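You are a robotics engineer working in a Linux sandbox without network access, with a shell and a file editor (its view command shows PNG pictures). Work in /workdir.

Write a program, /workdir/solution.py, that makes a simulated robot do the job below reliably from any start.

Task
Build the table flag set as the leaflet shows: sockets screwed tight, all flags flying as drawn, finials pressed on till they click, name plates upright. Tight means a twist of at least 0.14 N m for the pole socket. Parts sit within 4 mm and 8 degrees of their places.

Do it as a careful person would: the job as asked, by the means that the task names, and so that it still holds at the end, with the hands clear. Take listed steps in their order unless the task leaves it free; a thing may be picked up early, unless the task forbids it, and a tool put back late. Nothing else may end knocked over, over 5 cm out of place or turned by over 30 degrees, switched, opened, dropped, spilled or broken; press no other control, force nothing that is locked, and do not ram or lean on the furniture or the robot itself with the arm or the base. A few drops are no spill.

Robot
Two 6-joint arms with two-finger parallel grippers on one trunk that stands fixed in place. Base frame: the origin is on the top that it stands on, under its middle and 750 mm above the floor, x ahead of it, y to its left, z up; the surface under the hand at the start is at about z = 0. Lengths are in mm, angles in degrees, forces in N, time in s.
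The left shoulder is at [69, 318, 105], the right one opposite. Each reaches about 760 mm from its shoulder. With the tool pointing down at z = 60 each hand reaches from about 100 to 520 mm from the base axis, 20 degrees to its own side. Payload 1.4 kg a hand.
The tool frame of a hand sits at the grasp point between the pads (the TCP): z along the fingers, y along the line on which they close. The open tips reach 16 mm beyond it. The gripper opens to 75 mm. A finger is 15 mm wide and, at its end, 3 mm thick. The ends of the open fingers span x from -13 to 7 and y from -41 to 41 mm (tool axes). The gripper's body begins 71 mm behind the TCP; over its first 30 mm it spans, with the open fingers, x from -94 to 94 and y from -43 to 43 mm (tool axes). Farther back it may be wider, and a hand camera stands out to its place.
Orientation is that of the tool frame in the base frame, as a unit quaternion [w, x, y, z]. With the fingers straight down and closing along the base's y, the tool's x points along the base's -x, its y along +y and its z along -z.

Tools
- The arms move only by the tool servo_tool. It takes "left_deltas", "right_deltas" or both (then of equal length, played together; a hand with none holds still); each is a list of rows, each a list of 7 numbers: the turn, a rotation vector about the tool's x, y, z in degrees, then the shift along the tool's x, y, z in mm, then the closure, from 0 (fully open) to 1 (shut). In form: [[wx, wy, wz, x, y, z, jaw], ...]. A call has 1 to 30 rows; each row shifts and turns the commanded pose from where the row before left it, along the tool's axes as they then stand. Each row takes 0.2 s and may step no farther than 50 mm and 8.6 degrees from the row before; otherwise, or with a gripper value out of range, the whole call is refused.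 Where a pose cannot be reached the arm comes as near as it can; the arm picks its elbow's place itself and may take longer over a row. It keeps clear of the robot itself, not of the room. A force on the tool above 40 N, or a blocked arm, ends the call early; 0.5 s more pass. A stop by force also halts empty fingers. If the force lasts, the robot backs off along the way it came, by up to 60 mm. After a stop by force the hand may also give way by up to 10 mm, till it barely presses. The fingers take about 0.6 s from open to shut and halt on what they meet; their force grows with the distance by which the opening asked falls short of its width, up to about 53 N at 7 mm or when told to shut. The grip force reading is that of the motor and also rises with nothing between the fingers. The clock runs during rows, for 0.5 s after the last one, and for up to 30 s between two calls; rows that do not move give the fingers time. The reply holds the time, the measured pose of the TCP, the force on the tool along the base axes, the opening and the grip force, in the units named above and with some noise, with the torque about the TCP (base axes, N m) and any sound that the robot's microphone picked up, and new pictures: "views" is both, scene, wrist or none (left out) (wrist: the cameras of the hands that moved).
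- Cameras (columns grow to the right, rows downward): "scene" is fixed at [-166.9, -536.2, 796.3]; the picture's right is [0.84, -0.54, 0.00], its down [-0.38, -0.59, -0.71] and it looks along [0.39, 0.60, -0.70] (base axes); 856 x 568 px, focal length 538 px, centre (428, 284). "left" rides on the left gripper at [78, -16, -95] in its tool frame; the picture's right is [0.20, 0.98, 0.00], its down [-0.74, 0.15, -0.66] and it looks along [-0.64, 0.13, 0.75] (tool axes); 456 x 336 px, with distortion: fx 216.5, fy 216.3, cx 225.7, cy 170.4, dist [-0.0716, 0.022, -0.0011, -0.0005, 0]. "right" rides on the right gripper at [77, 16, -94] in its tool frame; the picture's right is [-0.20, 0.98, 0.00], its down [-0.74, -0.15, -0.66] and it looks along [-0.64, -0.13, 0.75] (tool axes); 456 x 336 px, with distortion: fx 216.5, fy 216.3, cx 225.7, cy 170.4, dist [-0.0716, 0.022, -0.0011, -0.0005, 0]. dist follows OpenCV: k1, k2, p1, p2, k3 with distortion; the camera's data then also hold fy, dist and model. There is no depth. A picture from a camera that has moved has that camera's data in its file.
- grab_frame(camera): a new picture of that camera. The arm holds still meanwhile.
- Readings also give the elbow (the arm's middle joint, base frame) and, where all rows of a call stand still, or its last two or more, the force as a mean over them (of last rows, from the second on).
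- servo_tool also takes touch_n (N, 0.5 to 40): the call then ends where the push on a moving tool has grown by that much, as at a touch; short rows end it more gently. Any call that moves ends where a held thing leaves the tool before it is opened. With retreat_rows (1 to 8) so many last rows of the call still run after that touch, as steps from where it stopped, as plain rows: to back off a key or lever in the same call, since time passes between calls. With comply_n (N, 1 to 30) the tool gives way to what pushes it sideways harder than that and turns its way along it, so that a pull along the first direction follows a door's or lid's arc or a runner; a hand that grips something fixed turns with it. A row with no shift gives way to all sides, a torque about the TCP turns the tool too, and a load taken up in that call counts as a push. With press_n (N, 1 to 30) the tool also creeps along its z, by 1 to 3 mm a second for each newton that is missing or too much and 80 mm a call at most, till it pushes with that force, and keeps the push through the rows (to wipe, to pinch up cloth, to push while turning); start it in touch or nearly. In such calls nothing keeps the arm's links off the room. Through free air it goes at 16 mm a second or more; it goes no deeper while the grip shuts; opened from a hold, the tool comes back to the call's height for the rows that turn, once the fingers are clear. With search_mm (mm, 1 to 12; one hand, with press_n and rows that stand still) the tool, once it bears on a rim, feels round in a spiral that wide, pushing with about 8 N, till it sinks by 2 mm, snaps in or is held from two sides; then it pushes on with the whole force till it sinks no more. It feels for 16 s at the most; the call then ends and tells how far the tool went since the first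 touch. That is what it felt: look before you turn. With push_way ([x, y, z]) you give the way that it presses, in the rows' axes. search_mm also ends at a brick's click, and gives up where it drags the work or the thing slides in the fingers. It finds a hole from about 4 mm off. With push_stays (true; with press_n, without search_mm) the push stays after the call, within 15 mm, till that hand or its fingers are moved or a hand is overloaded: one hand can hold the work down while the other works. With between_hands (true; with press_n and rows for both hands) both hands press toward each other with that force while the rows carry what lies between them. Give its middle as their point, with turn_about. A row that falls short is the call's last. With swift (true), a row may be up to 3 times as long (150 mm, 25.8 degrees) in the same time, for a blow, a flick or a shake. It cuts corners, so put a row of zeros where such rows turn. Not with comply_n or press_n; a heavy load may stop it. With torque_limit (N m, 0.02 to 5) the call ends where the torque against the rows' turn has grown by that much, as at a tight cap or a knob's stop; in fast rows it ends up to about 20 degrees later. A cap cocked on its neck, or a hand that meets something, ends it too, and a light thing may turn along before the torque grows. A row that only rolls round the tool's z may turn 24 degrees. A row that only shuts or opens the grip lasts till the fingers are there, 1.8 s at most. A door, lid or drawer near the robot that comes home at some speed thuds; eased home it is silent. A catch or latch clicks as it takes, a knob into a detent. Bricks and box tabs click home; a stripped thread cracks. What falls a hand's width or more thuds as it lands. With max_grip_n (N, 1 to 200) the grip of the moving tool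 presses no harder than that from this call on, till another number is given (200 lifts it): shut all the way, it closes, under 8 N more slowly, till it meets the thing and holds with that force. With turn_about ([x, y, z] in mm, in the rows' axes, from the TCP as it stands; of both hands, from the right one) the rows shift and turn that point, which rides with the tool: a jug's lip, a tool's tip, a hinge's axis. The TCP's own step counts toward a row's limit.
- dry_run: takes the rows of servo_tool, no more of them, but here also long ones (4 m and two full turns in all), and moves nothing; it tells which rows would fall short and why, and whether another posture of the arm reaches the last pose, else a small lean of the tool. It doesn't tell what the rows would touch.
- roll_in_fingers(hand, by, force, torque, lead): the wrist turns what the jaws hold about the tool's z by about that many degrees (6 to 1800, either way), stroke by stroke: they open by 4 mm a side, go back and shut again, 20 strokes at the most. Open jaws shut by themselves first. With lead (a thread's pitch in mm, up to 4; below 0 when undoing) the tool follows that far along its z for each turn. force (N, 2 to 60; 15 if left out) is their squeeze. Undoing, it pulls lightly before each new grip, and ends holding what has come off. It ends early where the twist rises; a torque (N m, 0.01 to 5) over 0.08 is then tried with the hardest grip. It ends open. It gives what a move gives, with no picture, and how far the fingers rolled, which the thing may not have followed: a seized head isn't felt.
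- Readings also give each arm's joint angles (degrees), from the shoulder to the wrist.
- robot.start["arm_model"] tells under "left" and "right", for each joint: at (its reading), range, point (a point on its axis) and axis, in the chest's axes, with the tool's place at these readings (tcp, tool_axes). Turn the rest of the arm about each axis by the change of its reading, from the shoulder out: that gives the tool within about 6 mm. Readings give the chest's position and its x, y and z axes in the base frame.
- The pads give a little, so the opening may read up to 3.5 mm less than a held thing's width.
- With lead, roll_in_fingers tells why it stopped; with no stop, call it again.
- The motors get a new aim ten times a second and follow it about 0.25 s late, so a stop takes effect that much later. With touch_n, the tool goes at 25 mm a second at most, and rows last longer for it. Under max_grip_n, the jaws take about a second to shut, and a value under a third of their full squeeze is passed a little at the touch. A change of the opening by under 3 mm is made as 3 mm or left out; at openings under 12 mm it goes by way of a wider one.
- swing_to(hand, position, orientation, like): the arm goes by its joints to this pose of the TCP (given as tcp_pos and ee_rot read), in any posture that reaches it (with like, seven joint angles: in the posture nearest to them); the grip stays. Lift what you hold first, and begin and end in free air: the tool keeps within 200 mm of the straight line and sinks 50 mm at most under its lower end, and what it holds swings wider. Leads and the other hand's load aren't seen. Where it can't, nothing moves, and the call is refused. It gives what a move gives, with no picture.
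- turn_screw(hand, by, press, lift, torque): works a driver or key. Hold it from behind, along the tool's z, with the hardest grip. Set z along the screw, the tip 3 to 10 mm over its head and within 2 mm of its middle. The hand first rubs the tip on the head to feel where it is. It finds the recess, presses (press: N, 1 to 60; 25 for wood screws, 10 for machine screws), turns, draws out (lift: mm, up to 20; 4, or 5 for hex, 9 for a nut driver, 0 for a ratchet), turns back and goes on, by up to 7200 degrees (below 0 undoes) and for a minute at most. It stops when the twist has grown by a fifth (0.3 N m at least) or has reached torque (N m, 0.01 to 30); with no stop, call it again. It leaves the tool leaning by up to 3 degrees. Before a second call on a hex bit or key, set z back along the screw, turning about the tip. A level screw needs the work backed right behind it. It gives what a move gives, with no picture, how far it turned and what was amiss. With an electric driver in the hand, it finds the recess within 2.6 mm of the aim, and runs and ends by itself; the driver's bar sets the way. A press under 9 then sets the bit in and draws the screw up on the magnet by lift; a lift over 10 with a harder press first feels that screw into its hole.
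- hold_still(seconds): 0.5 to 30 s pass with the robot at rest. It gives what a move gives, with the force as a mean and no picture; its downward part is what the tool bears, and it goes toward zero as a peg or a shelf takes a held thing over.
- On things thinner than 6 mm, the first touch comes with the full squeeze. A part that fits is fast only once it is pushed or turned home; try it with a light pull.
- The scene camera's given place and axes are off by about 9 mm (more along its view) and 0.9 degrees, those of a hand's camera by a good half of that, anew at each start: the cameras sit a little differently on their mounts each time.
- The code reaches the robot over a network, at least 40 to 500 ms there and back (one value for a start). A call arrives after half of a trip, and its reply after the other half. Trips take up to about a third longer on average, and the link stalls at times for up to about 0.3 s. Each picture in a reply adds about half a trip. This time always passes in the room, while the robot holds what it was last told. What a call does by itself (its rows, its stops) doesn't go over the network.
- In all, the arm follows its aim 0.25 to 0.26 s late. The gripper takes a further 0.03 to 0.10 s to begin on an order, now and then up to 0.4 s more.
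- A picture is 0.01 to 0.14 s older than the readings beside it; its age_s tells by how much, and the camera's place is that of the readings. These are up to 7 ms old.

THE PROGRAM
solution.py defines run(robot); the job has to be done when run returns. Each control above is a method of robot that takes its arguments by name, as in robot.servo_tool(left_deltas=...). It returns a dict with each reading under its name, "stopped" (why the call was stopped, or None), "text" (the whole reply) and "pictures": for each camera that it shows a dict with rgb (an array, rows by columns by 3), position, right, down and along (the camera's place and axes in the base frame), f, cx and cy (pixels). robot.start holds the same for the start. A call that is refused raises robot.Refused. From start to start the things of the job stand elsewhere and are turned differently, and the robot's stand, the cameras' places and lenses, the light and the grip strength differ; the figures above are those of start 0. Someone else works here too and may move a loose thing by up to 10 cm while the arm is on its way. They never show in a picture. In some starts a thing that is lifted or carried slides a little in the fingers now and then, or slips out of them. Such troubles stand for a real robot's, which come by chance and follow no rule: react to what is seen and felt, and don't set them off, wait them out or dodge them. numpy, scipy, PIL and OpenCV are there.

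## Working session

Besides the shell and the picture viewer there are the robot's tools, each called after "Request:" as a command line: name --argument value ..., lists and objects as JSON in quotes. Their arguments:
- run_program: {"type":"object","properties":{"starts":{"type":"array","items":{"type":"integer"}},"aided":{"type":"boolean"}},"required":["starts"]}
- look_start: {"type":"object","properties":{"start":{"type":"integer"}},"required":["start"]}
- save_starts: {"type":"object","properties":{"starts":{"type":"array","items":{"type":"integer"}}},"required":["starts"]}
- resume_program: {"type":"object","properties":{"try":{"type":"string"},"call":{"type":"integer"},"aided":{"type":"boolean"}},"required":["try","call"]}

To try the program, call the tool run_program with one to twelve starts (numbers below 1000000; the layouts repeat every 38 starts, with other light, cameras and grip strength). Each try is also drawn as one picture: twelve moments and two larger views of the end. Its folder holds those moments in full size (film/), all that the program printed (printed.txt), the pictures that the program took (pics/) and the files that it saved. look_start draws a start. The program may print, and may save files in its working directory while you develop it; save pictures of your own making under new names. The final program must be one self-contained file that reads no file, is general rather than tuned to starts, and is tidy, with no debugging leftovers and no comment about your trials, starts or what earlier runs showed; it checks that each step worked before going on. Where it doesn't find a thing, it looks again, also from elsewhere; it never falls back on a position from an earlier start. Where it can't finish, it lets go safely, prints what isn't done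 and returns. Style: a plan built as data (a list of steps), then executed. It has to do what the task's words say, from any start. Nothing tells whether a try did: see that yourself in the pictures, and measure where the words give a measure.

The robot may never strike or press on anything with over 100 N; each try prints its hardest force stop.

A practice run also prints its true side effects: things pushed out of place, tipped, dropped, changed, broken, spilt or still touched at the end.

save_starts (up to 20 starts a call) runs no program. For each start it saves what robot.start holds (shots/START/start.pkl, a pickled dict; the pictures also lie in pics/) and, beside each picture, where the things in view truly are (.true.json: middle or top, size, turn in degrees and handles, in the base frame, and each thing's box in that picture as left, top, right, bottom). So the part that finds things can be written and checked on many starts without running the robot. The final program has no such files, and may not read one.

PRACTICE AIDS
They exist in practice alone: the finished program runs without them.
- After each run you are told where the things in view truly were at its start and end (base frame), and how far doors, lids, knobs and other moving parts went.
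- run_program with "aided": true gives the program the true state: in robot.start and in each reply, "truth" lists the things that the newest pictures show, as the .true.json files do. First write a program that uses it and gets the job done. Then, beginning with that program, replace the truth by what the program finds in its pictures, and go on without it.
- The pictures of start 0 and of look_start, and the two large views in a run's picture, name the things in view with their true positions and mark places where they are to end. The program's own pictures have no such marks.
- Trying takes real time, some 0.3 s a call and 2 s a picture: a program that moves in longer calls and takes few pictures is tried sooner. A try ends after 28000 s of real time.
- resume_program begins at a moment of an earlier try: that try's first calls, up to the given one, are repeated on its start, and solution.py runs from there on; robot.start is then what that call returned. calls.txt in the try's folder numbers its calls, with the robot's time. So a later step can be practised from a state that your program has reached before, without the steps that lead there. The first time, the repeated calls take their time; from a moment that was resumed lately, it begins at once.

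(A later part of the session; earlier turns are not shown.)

```bash
cd /workdir; python t45.py 2>&1 | cut -c1-420 | head -24; grep -n "def links" -A22 src/a_geometry.py; grep -n "^GUARDED\|^FINGER_HULL\|^LINK_BALLS\|^JOINT_LOW\|^JOINT_HIGH" -A1 src/*.py | cut -c1-220
```

```text
48 108 servo ["left hand out of reach, approached as far as the arm can: row 1 (row 1: the arm can't take that pose from this posture; short by 0.0 mm and 4.0 degrees)"]
48 620 servo ["right hand out of reach, approached as far as the arm can: row 18 (row 18: the arm would meet the robot's body; short by 7.0 mm and 3.0 degrees)"]
48 621 servo ["right hand out of reach, approached as far as the arm can: row 7 (row 7: the arm would meet the robot's body; short by 27.0 mm and 5.0 degrees)"]
49 836 servo ["right hand out of reach, approached as far as the arm can: row 19 (row 19: the arm can't take that pose from this posture; short by 29.0 mm and 6.0 degrees)"]
49 837 servo ["right hand out of reach, approached as far as the arm can: row 1 (row 1: the arm can't take that pose from this posture; short by 21.0 mm and 3.0 degrees)"]
49 857 servo ["right hand out of reach, approached as far as the arm can: row 3 (row 3: the arm would meet the robot's body; short by 7.0 mm and 2.0 degrees)"]
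49 858 servo ["right hand out of reach, approached as far as the arm can: row 1 (row 1: the arm would meet the robot's body; short by 5.0 mm and 1.0 degrees)"]
49 859 servo ["right hand out of reach, approached as far as the arm can: row 1 (row 1: the arm would meet the robot's body; short by 5.0 mm and 1.0 degrees)"]
49 860 servo ["right hand out of reach, approached as far as the arm can: row 1 (row 1: the arm would meet the robot's body; short by 4.0 mm and 1.0 degrees)"]
49 861 servo ["right hand out of reach, approached as far as the arm can: row 1 (row 1: the arm would meet the robot's body; short by 4.0 mm and 1.0 degrees)"]
49 862 servo ["right hand out of reach, approached as far as the arm can: row 1 (row 1: the arm would meet the robot's body; short by 4.0 mm and 1.0 degrees)"]
49 864 servo ['right hand out of reach, approached as far as the arm can: row 3 (row 3: joint 4 at its end (1 is at the shoulder); short by 24.0 mm and 6.0 degrees)']
49 866 servo ['right hand out of reach, approached as far as the arm can: row 1 (row 1: joint 4 at its end (1 is at the shoulder); short by 22.0 mm and 5.0 degrees)']
49 889 servo ["right hand out of reach, approached as far as the arm can: row 2 (row 2: the arm would meet the robot's body; short by 4.0 mm and 1.0 degrees)"]
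49 890 servo ["right hand out of reach, approached as far as the arm can: row 1 (row 1: the arm would meet the robot's body; short by 5.0 mm and 1.0 degrees)"]
49 891 servo ["right hand out of reach, approached as far as the arm can: row 1 (row 1: the arm would meet the robot's body; short by 5.0 mm and 1.0 degrees)"]
49 892 servo ["right hand out of reach, approached as far as the arm can: row 1 (row 1: the arm would meet the robot's body; short by 4.0 mm and 1.0 degrees)"]
49 893 servo ["right hand out of reach, approached as far as the arm can: row 1 (row 1: the arm would meet the robot's body; short by 4.0 mm and 1.0 degrees)"]
49 894 servo ["right hand out of reach, approached as far as the arm can: row 1 (row 1: the arm would meet the robot's body; short by 4.0 mm and 1.0 degrees)"]
49 896 servo ['right hand out of reach, approached as far as the arm can: row 3 (row 3: joint 4 at its end (1 is at the shoulder); short by 30.0 mm and 7.0 degrees)']
49 898 servo ['right hand out of reach, approached as far as the arm can: row 1 (row 1: joint 4 at its end (1 is at the shoulder); short by 24.0 mm and 5.0 degrees)']
49 899 servo ['right hand out of reach, approached as far as the arm can: row 2 (row 2: joint 4 at its end (1 is at the shoulder); short by 8.0 mm and 4.0 degrees)']
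50 854 servo ['right hand out of reach, approached as far as the arm can: row 1 (row 1: joint 4 at its end (1 is at the shoulder); short by 16.0 mm and 3.0 degrees)']
50 855 servo ['right hand out of reach, approached as far as the arm can: row 1 (row 1: joint 4 at its end (1 is at the shoulder); short by 17.0 mm and 6.0 degrees)']
114:def links(root, q, tool=TOOL):
115-    """The frames of the six links and of the tool, for joint angles q."""
116-    q, frames, T = np.asarray(q, float), [], root
117-    for k in range(6):
118-        T = T @ JOINT_STEPS[k] @ turn(JOINT_AXES[k], q[..., k])
119-        frames.append(T)
120-    return np.stack(frames + [T @ tool], -3)
121-
122-
123-def solve_joints(root, goal, tool=TOOL):
124-    """The joint angles that give a tool pose, elbow up; NaN where it is too far."""
125-    T = inverse(root @ JOINT_STEPS[0]) @ goal @ inverse(tool)
126-    swing = np.arctan2(T[..., 1, 3], T[..., 0, 3])
127-    T = turn(Z, -np.degrees(swing)) @ T
128-    pitch = (np.arctan2(T[..., 0, 2], T[..., 2, 2]) + 1) % (2 * np.pi) - 1
129-    out = T[..., 0, 3] - JOINT_STEPS[1][0, 3] - WRIST * np.sin(pitch)
130-    up = T[..., 2, 3] - WRIST * np.cos(pitch)
131-    a, b = UPPER_ARM, np.hypot(FOREARM, ELBOW_STEP)
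132-    cosine = (out ** 2 + up ** 2 - a ** 2 - b ** 2) / (2 * a * b)
133-    bend = np.arccos(np.where(np.abs(cosine) < 0.985, cosine, np.nan))
134-    shoulder = np.arctan2(out, up) - np.arctan2(b * np.sin(bend), a + b * np.cos(bend))
135-    elbow = bend + np.arctan2(ELBOW_STEP, FOREARM)
136-    return np.degrees(np.stack([swing, shoulder, elbow, pitch - shoulder - elbow,
src/a_geometry.py:110:JOINT_LOW = np.array([-148, -88, 2, -88, -82, -118.0])
src/a_geometry.py:111:JOINT_HIGH = np.array([148, 118, 175, 88, 82, 118.0])
src/a_geometry.py-112-
--
src/b_shapes.py:133:FINGER_HULL = np.array([(-5, 0, 0, 22), (-25, 0, -35, 38)])
src/b_shapes.py-134-HAND_BALLS = np.array([(x, y, -73, 14) for x in (-82, -56, -30, -4) for y in (-31, -10, 10, 31)]
--
src/b_shapes.py:138:GUARDED_HULL = np.array([(-10, 33, 4, 23), (-10, -33, 4, 23), (-10, 37, -61, 31), (-10, -37, -61, 31), (-55, 0, -64, 66)])
src/b_shapes.py:139:GUARDED_FEET = np.array([(60, 300 * side + y, 10, 48) for side in (1, -1) for y in (-72, -36, 0, 36, 72)])
src/b_shapes.py:140:LINK_BALLS = (np.array([(0, 0, -75, 50), (5, 0, -35, 46), (20, 0, 0, 48)]),
src/b_shapes.py-141-              np.array([(0, 0, z, 38) for z in (50, 95, 140, 185, 225)] + [(0, 0, 264, 48)]),
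```

```bash
cd /workdir; cat cl.py; python - <<'E'
import glob,pickle,os
n=0
for fn in sorted(glob.glob('runs/*/log.pkl')):
    if os.path.getsize(fn)>3e6: continue
    try: L=pickle.load(open(fn,'rb'))
    except Exception as e: continue
    L=L.get('calls',[]) if isinstance(L,dict) else L
    seen=0
    for c in L:
        if c[0]=='dry_run' and seen<3:
            t=c[2].get('text','')
            if 'short' in t or seen==0:
                print(fn,{k:(len(v) if isinstance(v,list) else v) for k,v in c[1].items()},{k:str(v)[:500] for k,v in c[2].items()}); seen+=1; n+=1
    if n>5: break
E
```

```text
import pickle,sys,numpy as np
def load(run):
    L=[c for c in pickle.load(open(f'/workdir/runs/{run}/log.pkl','rb'))['calls'] if c[0]!='dry_run']
    return L
def show(run,ns,first=0):
    L=load(run)
    for n in ns:
        name,k,r=L[n-1-first]; h='left' if 'left_deltas' in k or k.get('hand')=='left' else 'right'
        rows=k.get(h+'_deltas',[])
        print(run,n,name[:5],h,len(rows),'jaw',round(rows[-1][6],2) if rows else '',{a:b for a,b in k.items() if 'deltas' not in a and a not in('hand','like','position','orientation')},'t',r['clock'],'z',r[h+'_tcp_pos'][2],'w',r[h+'_gripper_width'],'g',r[h+'_grasp_force'],'F',r[h+'_wrist_force'],r['stopped'] or '',r.get('heard') or '')
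if __name__=='__main__': show(sys.argv[1],[int(a) for a in sys.argv[2:]])
runs/007_start0/log.pkl {'right_deltas': 1} {'stopped': 'None', 'text': 'right hand would fall short: row 1 (row 1: joint 4 at its end (1 is at the shoulder); short by 99.0 mm and 0.0 degrees; no clear posture reaches the last pose from here; it does with the tool turned by [29.0, -8.0, 0.0] degrees about the base axes)', 'right hand would fall short': 'row 1 (row 1: joint 4 at its end (1 is at the shoulder); short by 99.0 mm and 0.0 degrees; no clear posture reaches the last pose from here; it does with the tool turned by [29.0, -8.0, 0.0] degrees about the base axes)', 'pictures': '{}'}
```

```bash
cd /workdir; cp -r src src_036; head -12 src/a_geometry.py; cat > e1.py <<'E'
from ed import *
sub('a_geometry','import itertools\n','import itertools\nimport re\n')
sub('f_arm','ROW_MM, ROW_DEGREES = 48.0, 8.3\n','ROW_MM, ROW_DEGREES = 48.0, 8.3\nSHORTFALL = re.compile(r"\\(row (\\d+): .*?short by ([\\d.]+) mm")\n')
sub('f_arm','''        self.aim_known, self.heard = False, ""
''','''        self.stale = np.inf  # rows since the commanded pose was set afresh; endless once it is no longer known
        self.shunned, self.heard = [], ""  # postures that the robot wouldn't take; sounds
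''')
between('f_arm','    def rows(self, aims):','    def servo(self','''    def steps(self, aims):
        """The tool's steps from each of these joint aims to the next, as shift and turn."""
        tools = links(self.stated_root, np.clip(aims, JOINT_LOW + 0.3, JOINT_HIGH - 0.3))[:, 6]
        return untwist(inverse(tools[:-1]) @ tools[1:])

    def rows(self, steps):
        jaw = float(np.clip(1 - self.opening / OPENING, 0, 1))
        return {f"{self.name}_deltas": [[*map(float, step[3:]), *map(float, step[:3]), jaw] for step in steps]}

    def first_short(self, aims):
        """The number of the first of these aims that the robot says it would fall short of, or None."""
        asked = np.unique(np.linspace(0, len(aims) - 1, 30).round().astype(int))
        short = SHORTFALL.search(self.robot.dry_run(**self.rows(self.steps([self.aim, *aims[asked]])))["text"])
        return asked[int(short[1]) - 1] if short else None

    def drive(self, aims, **options):
        """Sends the joints through these aims, and tells why they were stopped, if they were."""
        steps = []
        for aim in np.clip(aims, JOINT_LOW + 0.3, JOINT_HIGH - 0.3):
            splits = (self.steps(np.linspace(self.aim, aim, count)) for count in itertools.count(2))
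            steps += list(next(split for split in splits if length(split[:, :3]).max() < ROW_MM and length(split[:, 3:]).max() < ROW_DEGREES))
            self.aim = aim
        for first in range(0, len(steps), 30):
            self.take_readings(self.robot.servo_tool(**self.rows(steps[first:first + 30]), **options))
            short = SHORTFALL.search(self.reply["text"])
            stop = self.reply["stopped"] or short and float(short[2]) >= 3 and "the pose is out of its reach"
            self.stale += np.inf if stop or short else len(steps[first:first + 30])
            if stop:
                self.aim = self.read
                self.shunned += [self.joints] * bool(short)
                return stop
        return None

''')
between('f_arm','    def servo(self','        aim = np.clip(self.read, JOINT_LOW + 1','''    def servo(self, aims, **options):
        stop = self.drive(aims, **options)
        if stop:
            raise Trouble(f"the {self.name} arm was stopped: {stop}")

    def renew_aim(self, after=0):
        """Sets the commanded pose afresh if it has drifted for so many rows, or is not known. Only for use in free air."""
        if self.stale < after:
            return
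''')
sub('f_arm','self.aim, self.aim_known = aim, True','self.aim, self.stale, self.bias = aim, 0, np.zeros(6)')
sub('f_arm','''        """Moves in straight lines of the joints through the given postures."""''','''        """Moves in straight lines of the joints through the given postures, and tells whether it got there.

        Of a way that the robot wouldn't follow, no more is tried than the very beginning."""''')
between('f_arm','''        self.follow(path)
        self.bias''','    def postures','''        aims, way = self.aims_for(np.array(path))
        short = self.first_short(aims)
        if short is not None:
            if short < 3:
                self.drive(aims[:5])
            else:
                self.shunned.append(path[short])
            return False
        self.way = way
        self.servo(aims)
        self.bias, self.arrived = np.zeros(6), self.tool
        if np.abs(self.aim - self.read).max() < 3:
            return True
        self.aim, self.stale = self.read, np.inf
        return False

''')
between('f_arm','        """Comes up to a pose along a way','        path = self.postures(pose(position=np.outer','''        """Comes up to a pose along a way, after shaking the joints loose, till a point of the tool is near enough to its line.

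        Tells how near that is."""
''')
between('f_arm','            self.way, self.bias = going','    def push_offset','''            self.way, self.bias = going, np.clip(self.bias + gain * (wanted[-1] - self.read), -2, 2)
            miss = carry(self.tool, [point])[0] - carry(goal, [point])[0]
            miss = length(miss - 0.6 * (miss @ way) * way)
            if miss < within:
                break
        print("      line up", gain, miss, self.bias, self.stale)
        return miss

''')
between('g_planning','        tool, body = self.arm.frames(q)','        hand = moved_balls(tool','''        frames, body = self.arm.frames(q), self.arm.body(q)
        tool, wrist = frames[:, 6], carry(inverse(self.arm.build.root), frames[:, 4, :3, 3])
''')
between('g_planning','        gaps = np.min([gaps, gap_between(rough','    def route','''        gaps = [gaps, gap_between(rough, body[:, :12]) - 4, gap_between(guarded, body[:, 2:3]), gap_between(guarded, GUARDED_FEET),
                gap_between(np.concatenate([rough, body[:, 6:]], 1), self.other) - 10]
        awkward = [1.5 * (q[:, 2] - 25), length(wrist[:, :2]) - 60]  # the elbow stretched, the wrist over the first joint
        return np.min(gaps + awkward + [2 * (length((q - posture) * JOINT_WEIGHTS) - 10) for posture in self.arm.shunned], 0)

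''')
between('i_cell','    def take_route','    def rise','''    def take_route(self, arm, space, posture, opening=None):
        """Moves an arm by a free way. One that has lost its aim gets into the open first; where it won't follow, the way is planned anew."""
        for _ in range(6):
            if space.clearance(arm.joints)[0] > 8:
                arm.renew_aim(200)
            stops = space.route(arm.joints, posture)
            if stops is None:
                break
            if arm.stale == np.inf:
                line = np.linspace(arm.joints, stops[0], 30)
                stops = [line[np.r_[space.clearance(line[:-1]) > 11, True].argmax()]]
            arm.opening = arm.opening if opening is None else opening
            if arm.travel(stops) and np.allclose(stops[-1], posture):
                return
        raise Trouble(f"the {arm.name} arm finds no free way")

''')
sub('i_cell','''        self.busy, self.views, self.bare = None, [], None
''','''        self.busy, self.views, self.bare = None, [], None
        self.zones = []  # room that the arms keep out of for the time being
''')
sub('i_cell','for thing in self.things if thing not in skip and thing is not arm.held','for thing in self.things + self.zones if thing not in skip and thing is not arm.held')
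sub('j_moves','def work_hand(arm, grips):','def work_hand(arm, opening):')
sub('j_moves','arm.hand(grips.opening, load=False)','arm.hand(opening, load=False)')
sub('j_moves','@ grips.tools, work_hand(arm, grips)','@ grips.tools, work_hand(arm, grips.opening)')
sub('j_moves','cell.space(arm, work_hand(arm, grips), [thing, *skip]), None','cell.space(arm, work_hand(arm, grips.opening), [thing, *skip]), None')
sub('j_moves','''            full = sums[first:first + 100] + room_costs(space, goals[goal[batch]] @ grasps[grasp[batch]], rise)
''','''            tools = goals[goal[batch]] @ grasps[grasp[batch]]
            full = sums[first:first + 100] + room_costs(space, tools, rise)
            if force:
                strained = arm.solve(tools) + arm.push_offset(arm.solve(tools), force)
                full[cell.space(arm, space.hand, cell.things).clearance(strained) < 0] = np.inf
''')
sub('l_handling','(0.3 if cell.troubles else 0.6)','(0.3 if cell.troubles else 0.42)')
sub('l_handling','''    arm.glide(arm.tool @ shift(z=-by), 8)
''','''    """Draws the hand back along its fingers, as far as its joints allow."""
    tools = arm.tool @ shift(z=np.linspace(0, -by, 9))
    arm.glide(tools[np.cumprod(arm.leeway(arm.solve(tools[1:])) > 0).sum()], 8)
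''')
sub('l_handling','''    cell.go(arm, arm.solve(thing.pose @ move.grasp @ shift(z=-APPROACH)), move.grips.opening)
''','''    thing.missed += (thing.pose @ move.grasp,)
    cell.go(arm, arm.solve(thing.pose @ move.grasp @ shift(z=-APPROACH)), move.grips.opening)
''')
sub('l_handling','''    thing.missed += (tool,)
''','')
sub('l_handling','LIFT = 35.0\n','LIFT, LOW_LIFT = 35.0, 20.0\n')
sub('m_fitting','        arm.line_up(tool(height)','        return arm.line_up(tool(height)')
between('m_fitting','    def peck():',None,'''    def peck():
        """Lowers the part, shaking it a little if it stands on the rim, and tells whether it went in."""
        above = place()
        arm.glide(shift(z=-above[Z] - probe) @ arm.tool, 3)
        first = place()
        if place()[Z] > -0.55 * probe:
            arm.servo(arm.aim + SHAKE)
        if -0.15 * probe > place()[Z] > -0.55 * probe:
            push(arm, 4)
        print("    peck", aside, "above", above, "reached", first, place(), arm.force)
        misses.append(above[:2])
        return place()[Z] < -0.55 * probe and length(place()[:2] / np.add(capture, 6)) < 1

    aside = np.zeros(2)
    cell.go(arm, arm.postures(tool(HOVER + 14)))
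    if target is cell.base:
        sight_base(cell, [check_grip(arm)], (target.pose @ at_rim)[:3, 3])
    for series in range(4):
        aside, misses = np.zeros(2), []
        arm.renew_aim(120)
        line_up(HOVER + 4 * (target is not cell.base), 1)
        sight_line = take_sight(watched or series > 0)
        for _ in range(2 + series if target is cell.base else 1 + series // 2):
            aside = likeliest_spot(misses, np.array(capture), sight_line)
            if line_up(HOVER, 4) > 3:
                arm.stale = np.inf
            elif peck():
                return
            arm.glide(shift(z=HOVER + 9 - place()[Z]) @ arm.tool, 5)
            if arm.stale == np.inf:
                break
    raise Trouble(f"the {part.kind.name} doesn't find its seat")


def push(arm, force, at=None, **options):
    """Bears straight down with a force, where the tool is or at another pose, shaking the joints so that all of it comes through."""
    posture = arm.joints if at is None else arm.postures(at)
    aim = (arm.read if at is None else arm.build.read_joints(posture, 0)) + arm.push_offset(posture, force)
    aims = np.concatenate([np.linspace(arm.aim, aim, int(np.abs(aim - arm.aim).max() / 2) + 4)[1:], aim + 0.6 * SHAKE])
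    if force and arm.first_short(aims) is not None:
        arm.shunned.append(posture)
        raise Trouble(f"the {arm.name} arm can't bear down in that posture")
    arm.servo(aims, **options)


def lower(arm, rest, drop, **options):
    """Slides the held part straight down to the height of a pose, or so near it that it may drop the rest."""
    top, height = arm.tool, rest[2, 3]
    for _ in range(8):
        left = arm.held.pose[2, 3] - height
        goal = shift(z=arm.tool[2, 3] - top[2, 3] - min(left + 2, 22)) @ top
        arm.glide(goal, 4, **options)
        if arm.tool[2, 3] - goal[2, 3] > 5:
            arm.servo(arm.aim + SHAKE)
        print("    lower", arm.held.pose[2, 3] - height, offset(arm.tool, top), arm.force, arm.reply[arm.name + "_grasp_force"], arm.width)
        if left < 20 or arm.tool[2, 3] - goal[2, 3] > 8:
            break
    if arm.held.pose[2, 3] - height > drop:
        raise Trouble(f"the {arm.held.kind.name} sticks on its way down")
''')
sub('o_poles','POLE_SEATED), 4)','POLE_SEATED), 14)')
sub('p_flags','COLLAR_TOP), 5, max_grip_n=4)','COLLAR_TOP), 20, max_grip_n=4)')
sub('n_sockets','STROKE_STEP = 7.5\n','STROKE_STEP, STROKE_OPENING = 7.5, 36.0\n')
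sub('n_sockets','(SOCKET_GRIPS, SOCKET_END_GRIPS), LIFT, move','(SOCKET_GRIPS, SOCKET_END_GRIPS), LOW_LIFT, move')
sub('q_finials','(FINIAL_GRIPS,), LIFT, move','(FINIAL_GRIPS,), LOW_LIFT, move')
sub('n_sockets','shift(z=31) @','shift(z=35) @')
sub('n_sockets','work_hand(arm, SOCKET_GRIPS)','work_hand(arm, STROKE_OPENING)')
between('n_sockets','    arm.grips, turned, halts','        aims, arm.way','''    arm.grips, turned, halts, rise = SOCKET_GRIPS, 0, [], 0

    def round_socket(angles):
        return arm.postures(shift(z=rise) @ socket.pose @ turn(Z, -np.asarray(angles)) @ grasps[0])

    cell.go(arm, arm.postures(socket.pose @ grasps[0] @ shift(z=-30)), STROKE_OPENING)
    sight_base(cell, [arm.look()], socket.pose[:3, 3])
    arm.line_up(socket.pose @ grasps[0] @ shift(z=-18), (socket.pose @ grasps[0])[:3, Z], 1.5, 2)
    arm.glide(socket.pose @ grasps[0], 6)
    while True:
        hard = any(halts[-2:]) or turned > THREAD_TURNS * 360
        for _ in range(3):
            arm.settle(round_socket(0))
            arm.set_opening(0, max_grip_n=200 if hard else 20)
            if gripping(arm):
                break
            rise += 4 if arm.width > SOCKET_GRIPS.width else -4  # the pads met the flange, or nothing
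            arm.set_opening(STROKE_OPENING)
            arm.follow(round_socket([0, 0]))
        if not gripping(arm) or turned > (THREAD_TURNS + 2) * 360:
            raise Trouble("the socket doesn't screw onto its stud")
''')
sub('n_sockets','''        arm.set_opening(SOCKET_GRIPS.opening)
''','''        arm.set_opening(STROKE_OPENING)
        if stop and "torque" not in stop:
            raise Trouble(f"the {arm.name} arm was stopped: {stop}")
''')
between('p_flags','def fly_flag','        end = 0 if','''def fly_flag(cell, k, within=2.5):
    """Swings a flag round its pole with a fingertip till it flies along the base, and tells how many pushes that took."""
    flag, end = cell.mounted[FLAGS[k], k], None
    for count in range(8):
        angle, cell.zones = sight_flag(cell, k), []
        if abs(angle) < max(within, 0.7 * count):
            return count
''')
between('p_flags','        arm.glide(shift(z=28) @ arm.tool, 8)','    raise Trouble(f"the {flag.kind.name} doesn\'t stay','''        arm.glide(shift(z=24) @ arm.tool, 8)
        withdraw(arm, 22)
        flag.pose = seat(cell, STUDS[k], COLLAR_TOP)
        cell.zones = [obstacle("swing of the cloth", [lathe([(0, 93), (60, 93)])], flag.pose)]
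''')
sub('p_flags','fly_flag(cell, k) for k in (2, 1, 0)','fly_flag(cell, k, 3.6) for k in (2, 1, 0)')
sub('s_plan','''    cell.busy = None
''','''    cell.busy, cell.zones = None, []
''')
between('r_plates','    def dipped','    push(arm, 0)','''    def dipped(along, angle, yaw=0):
        return cell.base.pose @ level @ shift(*corner + along * unit(corner)) @ turn(Z, yaw) @ turn(Y, np.sign(corner[X]) * angle) @ shift(*-corner)

    move.goal = dipped(-8, DIP)
    insert(cell, move, cell.base, SLOT_TOP - PLATE_SEATED, (5, 1.3), 6)
    level = level @ shift(y=carry(inverse(dipped(0, 0)) @ plate.pose, [corner])[0, Y])
    arm.glide(dipped(4.5, DIP) @ arm.grasp, 3)
    for stop in LEVELLING:
        push(arm, 7, dipped(*stop) @ arm.grasp, max_grip_n=20)
        print("    pushed to", stop, offset(arm.tool, dipped(0, 0) @ arm.grasp), arm.width)
    if arm.tool[2, 3] > (dipped(0, 0) @ arm.grasp)[2, 3] + 3:
        raise Trouble(f"the {plate.kind.name} doesn't go down into its slot")
''')
sub('r_plates','goes ahead\n','goes ahead\nLEVELLING = ((4.5, DIP), (4, 4), (3, 1), (2, -1, 2), (2, -1, -2), (1, 0))  # mm along the slot, degrees of dip and of yaw\n')
E
python e1.py; grep -n "aim_known\|work_hand" src/*.py dev.py; grep -n "^def obstacle" -A4 src/*.py; grep -n "^def lathe" -A6 src/b_shapes.py; grep -n "def carry" -A5 src/a_geometry.py; cat src/k_stock.py
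```

```text
import copy
import itertools
from dataclasses import dataclass

import cv2
import numpy as np
from scipy import sparse
from scipy.sparse import csgraph
from scipy.spatial import ConvexHull
from scipy.spatial.transform import Rotation

cv2.setNumThreads(1)
src/j_moves.py:52:def work_hand(arm, opening):
src/j_moves.py:96:    tools, hand = shift(z=np.clip(sunk, 0, 3)) @ thing.pose @ grips.tools, work_hand(arm, grips.opening)
src/j_moves.py:112:    order, space, best = np.argsort(totals, kind="stable"), cell.space(arm, work_hand(arm, grips.opening), [thing, *skip]), None
src/n_sockets.py:46:        costs[near] += room_costs(cell.space(arm, work_hand(arm, STROKE_OPENING), [socket]), tools[near], 10)
src/b_shapes.py:110:def obstacle(name, solids, at=np.eye(4)):
src/b_shapes.py-111-    return Thing(Kind(name, solids), at)
src/b_shapes.py-112-
src/b_shapes.py-113-
src/b_shapes.py-114-# ---------------------------------------------------------------- the robot's own shape
50:def lathe(profile, colour=None, at=(0, 0)):
51-    """A round piece from (height, radius) pairs."""
52-    angles = np.radians(np.arange(0, 360, 20))
53-    return Solid([(at[0] + 1.01 * r * np.cos(a), at[1] + 1.01 * r * np.sin(a), z) for z, r in profile for a in angles], colour)
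54-
55-
56-def rim(height, radius):
62:def carry(T, points):
63-    """Points of a pose's own frame, in the frame that the pose is given in."""
64-    return np.asarray(points, float) @ np.swapaxes(T[..., :3, :3], -1, -2) + T[..., None, :3, 3]
65-
66-
67-def nudge(T, vector):


# ---------------------------------------------------------------- taking stock

TABLE = np.array([(0, -750), (580, 750)])
SURE = 0.5  # the score from which a thing counts as found


def look_again(cell, point, views, distance=230):
    """One more view of a point, from a side that the given views don't have, if a camera can get there."""
    try:
        cell.views.append(cell.look_at(point, distance, apart_from=views))
        return cell.views[-1:]
    except Trouble as trouble:
        print(trouble)
        return []


def find_for_sure(cell, kind, count, low, high):
    """So many things of a kind. Where they don't show clearly, the hands look closer, and then all over the area."""
    spots = [np.array([x, y, 10]) for x in np.linspace(low[0], high[0], 4)[1:-1] for y in np.arange(low[1] + 80, high[1], 160)]
    checked, extra = [], []
    for _ in range(len(spots) + 2 * count + 2):
        found = search(kind, cell.views, low, high, cell.others(), count)
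        doubtful = [thing.middle() for thing in found if thing.score < SURE]
        if len(found) == count and not doubtful:
            return found
        fresh = [spot for spot in doubtful if sum(length(spot - old) < 40 for old in checked) < 2] or spots
        if not fresh:
            break
        checked.append(fresh.pop(0))
        extra += look_again(cell, checked[-1], extra[-1:])
    if len(found) < count or found[-1].score < 0.25:
        raise Trouble(f"not every {kind.name} is to be seen")
    return found


def furnish_boards(cell, boards):
    """Tells the two boards apart by what stands on them, and adds them with their poles and plates."""
    def dressed(board, half_turn, kind, loads, places):
        stand = Thing(kind, board.pose @ turn(Z, half_turn), board.score)
        starts = [stand.pose @ shift(x, y, BOARD_TOP) for x, y in places]
        return [stand] + [fit_thing(load, start, best_views(cell.views, carry(start, [load.middle])[0], 40, 7), [stand], (2,) * 6, (5, 3, 2))
                          for load, start in zip(loads, starts)]

    for kind, loads, places in ((FLAG_BOARD, PLATES, RACKS), (POLE_BOARD, (POLE,) * 3, HOLDERS)):
        board, things = max(((board, dressed(board, half_turn, kind, loads, places)) for board in boards for half_turn in (0, 180)),
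                            key=lambda choice: sum(thing.score for thing in choice[1]))
        boards.remove(board)
        cell.things += things


def survey(cell):
    """Calibrates the arms, and finds what stands round the work."""
    points = cell.calibrate()
    cell.things += [*find_leaflet(points), *find_tray(cell.views), *find_leads(cell.views)]


def take_stock(cell):
    cell.things = [MAST, *FEET, UNSEEN, *cell.all(LEAFLET, TRAY, LEADS)]
    cell.things += find_for_sure(cell, BASE, 1, *TABLE)
    flags = []
    for _ in FLAGS:
        rest = [kind for kind in FLAGS if kind not in [flag.kind for flag in flags]]
        flags += sorted((flag for kind in rest for flag in search(kind, cell.views, *TABLE, cell.others() + flags)), key=lambda flag: flag.score)[-1:]
    cell.things += flags
    furnish_boards(cell, find_for_sure(cell, BOARD, 2, *TABLE))
    cell.change_frame(levelling(cell.all(BASE, POLE_BOARD, FLAG_BOARD)), cell.others(MAST, *FEET))
    cell.things.remove(UNSEEN)
    cell.bare = bare_table(cell.views)
    middle = cell.all(POLE_BOARD)[0].pose[:2, 3]
    for kind in (SOCKET, FINIAL):
        cell.things += find_for_sure(cell, kind, 3, middle - 250, middle + 250)
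    for kind in FLAGS:
        if not any(flag.score > 0.7 * SURE for flag in cell.all(kind)):
            cell.things = cell.others(*cell.all(kind))
            middle = cell.all(FLAG_BOARD)[0].pose[:2, 3]
            cell.things += find_for_sure(cell, kind, 1, middle - 300, middle + 300)
    cell.views = []
```

```bash
cd /workdir; cat > e2.py <<'E'
from ed import *
between('g_planning','    def clearance(self, q):','    def route','''    def gaps(self, q):
        """For each posture, the least gap to what stands round the arm, and that to itself or to a posture that it must avoid."""
        q = np.atleast_2d(q)
        if len(q) > 400:
            return np.concatenate([self.gaps(part) for part in np.array_split(q, len(q) // 300 + 1)])
        frames, body = self.arm.frames(q), self.arm.body(q)
        tool, wrist = frames[:, 6], carry(inverse(self.arm.build.root), frames[:, 4, :3, 3])
        hand, guarded = moved_balls(tool, self.hand), moved_balls(tool, GUARDED_HULL)
        rough = np.concatenate([hand[:, 2 * len(FINGER_BALLS)::2], hand[:, 2 * len(FINGER_BALLS) + len(HAND_BALLS)][:, None],
                                moved_balls(tool, FINGER_HULL)], 1)
        outer = [gap_to_things(np.concatenate([hand, body[:, 4:]], 1), self.things), gap_between(np.concatenate([rough, body[:, 6:]], 1), self.other) - 10]
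        own = [gap_between(rough, body[:, :12]) - 4, gap_between(guarded, body[:, 2:3]), gap_between(guarded, GUARDED_FEET),
               1.5 * (q[:, 2] - 25), length(wrist[:, :2]) - 60]  # the last two: the elbow stretched, the wrist over the first joint
        shunned = [2 * (length((q - posture) * JOINT_WEIGHTS) - 10) for posture in self.arm.shunned]
        return np.column_stack([np.min(outer, 0), np.min(own + shunned, 0)])

    def clearance(self, q):
        return self.gaps(q).min(1)

''')
sub('g_planning','arm.frames(ends)[:, 6], self.clearance(ends)','arm.frames(ends)[:, 6], self.gaps(ends)')
sub('g_planning','tight = self.clearance(line[first:first + 24]) < np.minimum(margin, (end_gaps - 1.5 + 0.12 * away).min(1))','tight = (self.gaps(line[first:first + 24]) < np.minimum(margin, (end_gaps - 1.5 + 0.12 * away[..., None]).min(1))).any(1)')
sub('j_moves','full[cell.space(arm, space.hand, cell.things).clearance(strained) < 0] = np.inf','full[space.gaps(strained)[:, 1] < 0] = np.inf')
E
python e2.py; python build.py; sed -i 's/CAP_CLOCK,CAP_TROUBLES=3600,12/CAP_CLOCK,CAP_TROUBLES=4800,14/' x3.py; python build.py dev.py x3.py
cat > t50.py <<'E'
from off import *
import sys
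cell=load('036_start49',int(sys.argv[1])); cell.zones=[]
for a in cell.arms: a.shunned=[]; a.stale=0
for a in cell.arms:
    s=cell.space(a)
    print(a.name,s.gaps(np.array([mirrored(p,a.side) for p in SURVEY+(PARKED,)])).T)
t=time.time()
for f in cell.loose(FINIAL):
    e=finial_errand(cell,f,0); m=next_move(cell,e,f,2); print(m and (m.cost,m.arm.name,m.resting is None),time.time()-t)
E
ls runs/036_start49/ck*| tr '\n' ' '; python sm.py 036_start49
```

```text
runs/036_start49/ck_0062.pkl runs/036_start49/ck_0096.pkl runs/036_start49/ck_0183.pkl runs/036_start49/ck_0317.pkl runs/036_start49/ck_0428.pkl runs/036_start49/ck_0463.pkl runs/036_start49/ck_0527.pkl runs/036_start49/ck_0573.pkl runs/036_start49/ck_0586.pkl runs/036_start49/ck_0631.pkl runs/036_start49/ck_0686.pkl runs/036_start49/ck_0736.pkl runs/036_start49/ck_0772.pkl runs/036_start49/ck_0829.pkl runs/036_start49/ck_0865.pkl runs/036_start49/ck_0909.pkl runs/036_start49/ck_0941.pkl runs/036_start49/ck_0949.pkl runs/036_start49/ck_0995.pkl 036_start49  [0 loorou0] [62@145 finpar0] [96@301 scrChisoctig0] [183@588 scroffsoctig0] [317@976 scrGersoctig0] slid [428@1320 staChipolsoc0] [463@1416 staoffpolsoc0] slid [527@1592 staGerpolsoc0] !571 the pole sticks on its way down slid [573@1710 staGerpolsoc1] [586@1739 flyGerfla0] slid [631@1874 flyofffla0] [686@2039 flyChifla0] slid [736@2180 preChifin0] [772@2273 preofffin0] slid slid [829@2423 preGerfin0] !864 the finial doesn't click
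  [865@2510 preGerfin1] !896 the finial doesn't click
  [909@2616 preGerfin2] ? !940 the right arm was stopped: stopped in row 18 (right hand): the held th !941 the finial is not between the fingers
  [941@2704 preGerfin3] !949 no camera gets to see the place
  [949@2720 preGerfin4] ? !995 the finial has moved (0.05 0.20)
  [995@2845 preGerfin5] !1010 no camera gets to see the place
  [995@2845 end] | ['end clock 2886.2 cpu 187 calls 1012']
```

```bash
cd /workdir; python t50.py 829
```

```text
left [[ 30.   30.   30.   30.   30.   30.   30.   30.   30.   30.   30.   30.   30.   30.   30. ]
 [ 28.5 123.  109.6 120.6  55.5  74.1  13.5 144.  100.5  66.6  44.9  82.5 111.4 118.4  87.3]]
right [[ 30.   30.   30.   28.2  17.7  24.8  30.   30.   30.   30.   30.   30.   30.   30.   30. ]
 [ 28.5 123.  109.5 120.4  55.5  74.2  13.5 144.  100.5  66.6  45.1  82.5 111.2 118.2  87.3]]
(np.float64(15.640643102046134), 'right', False) 1.488224744796753
```

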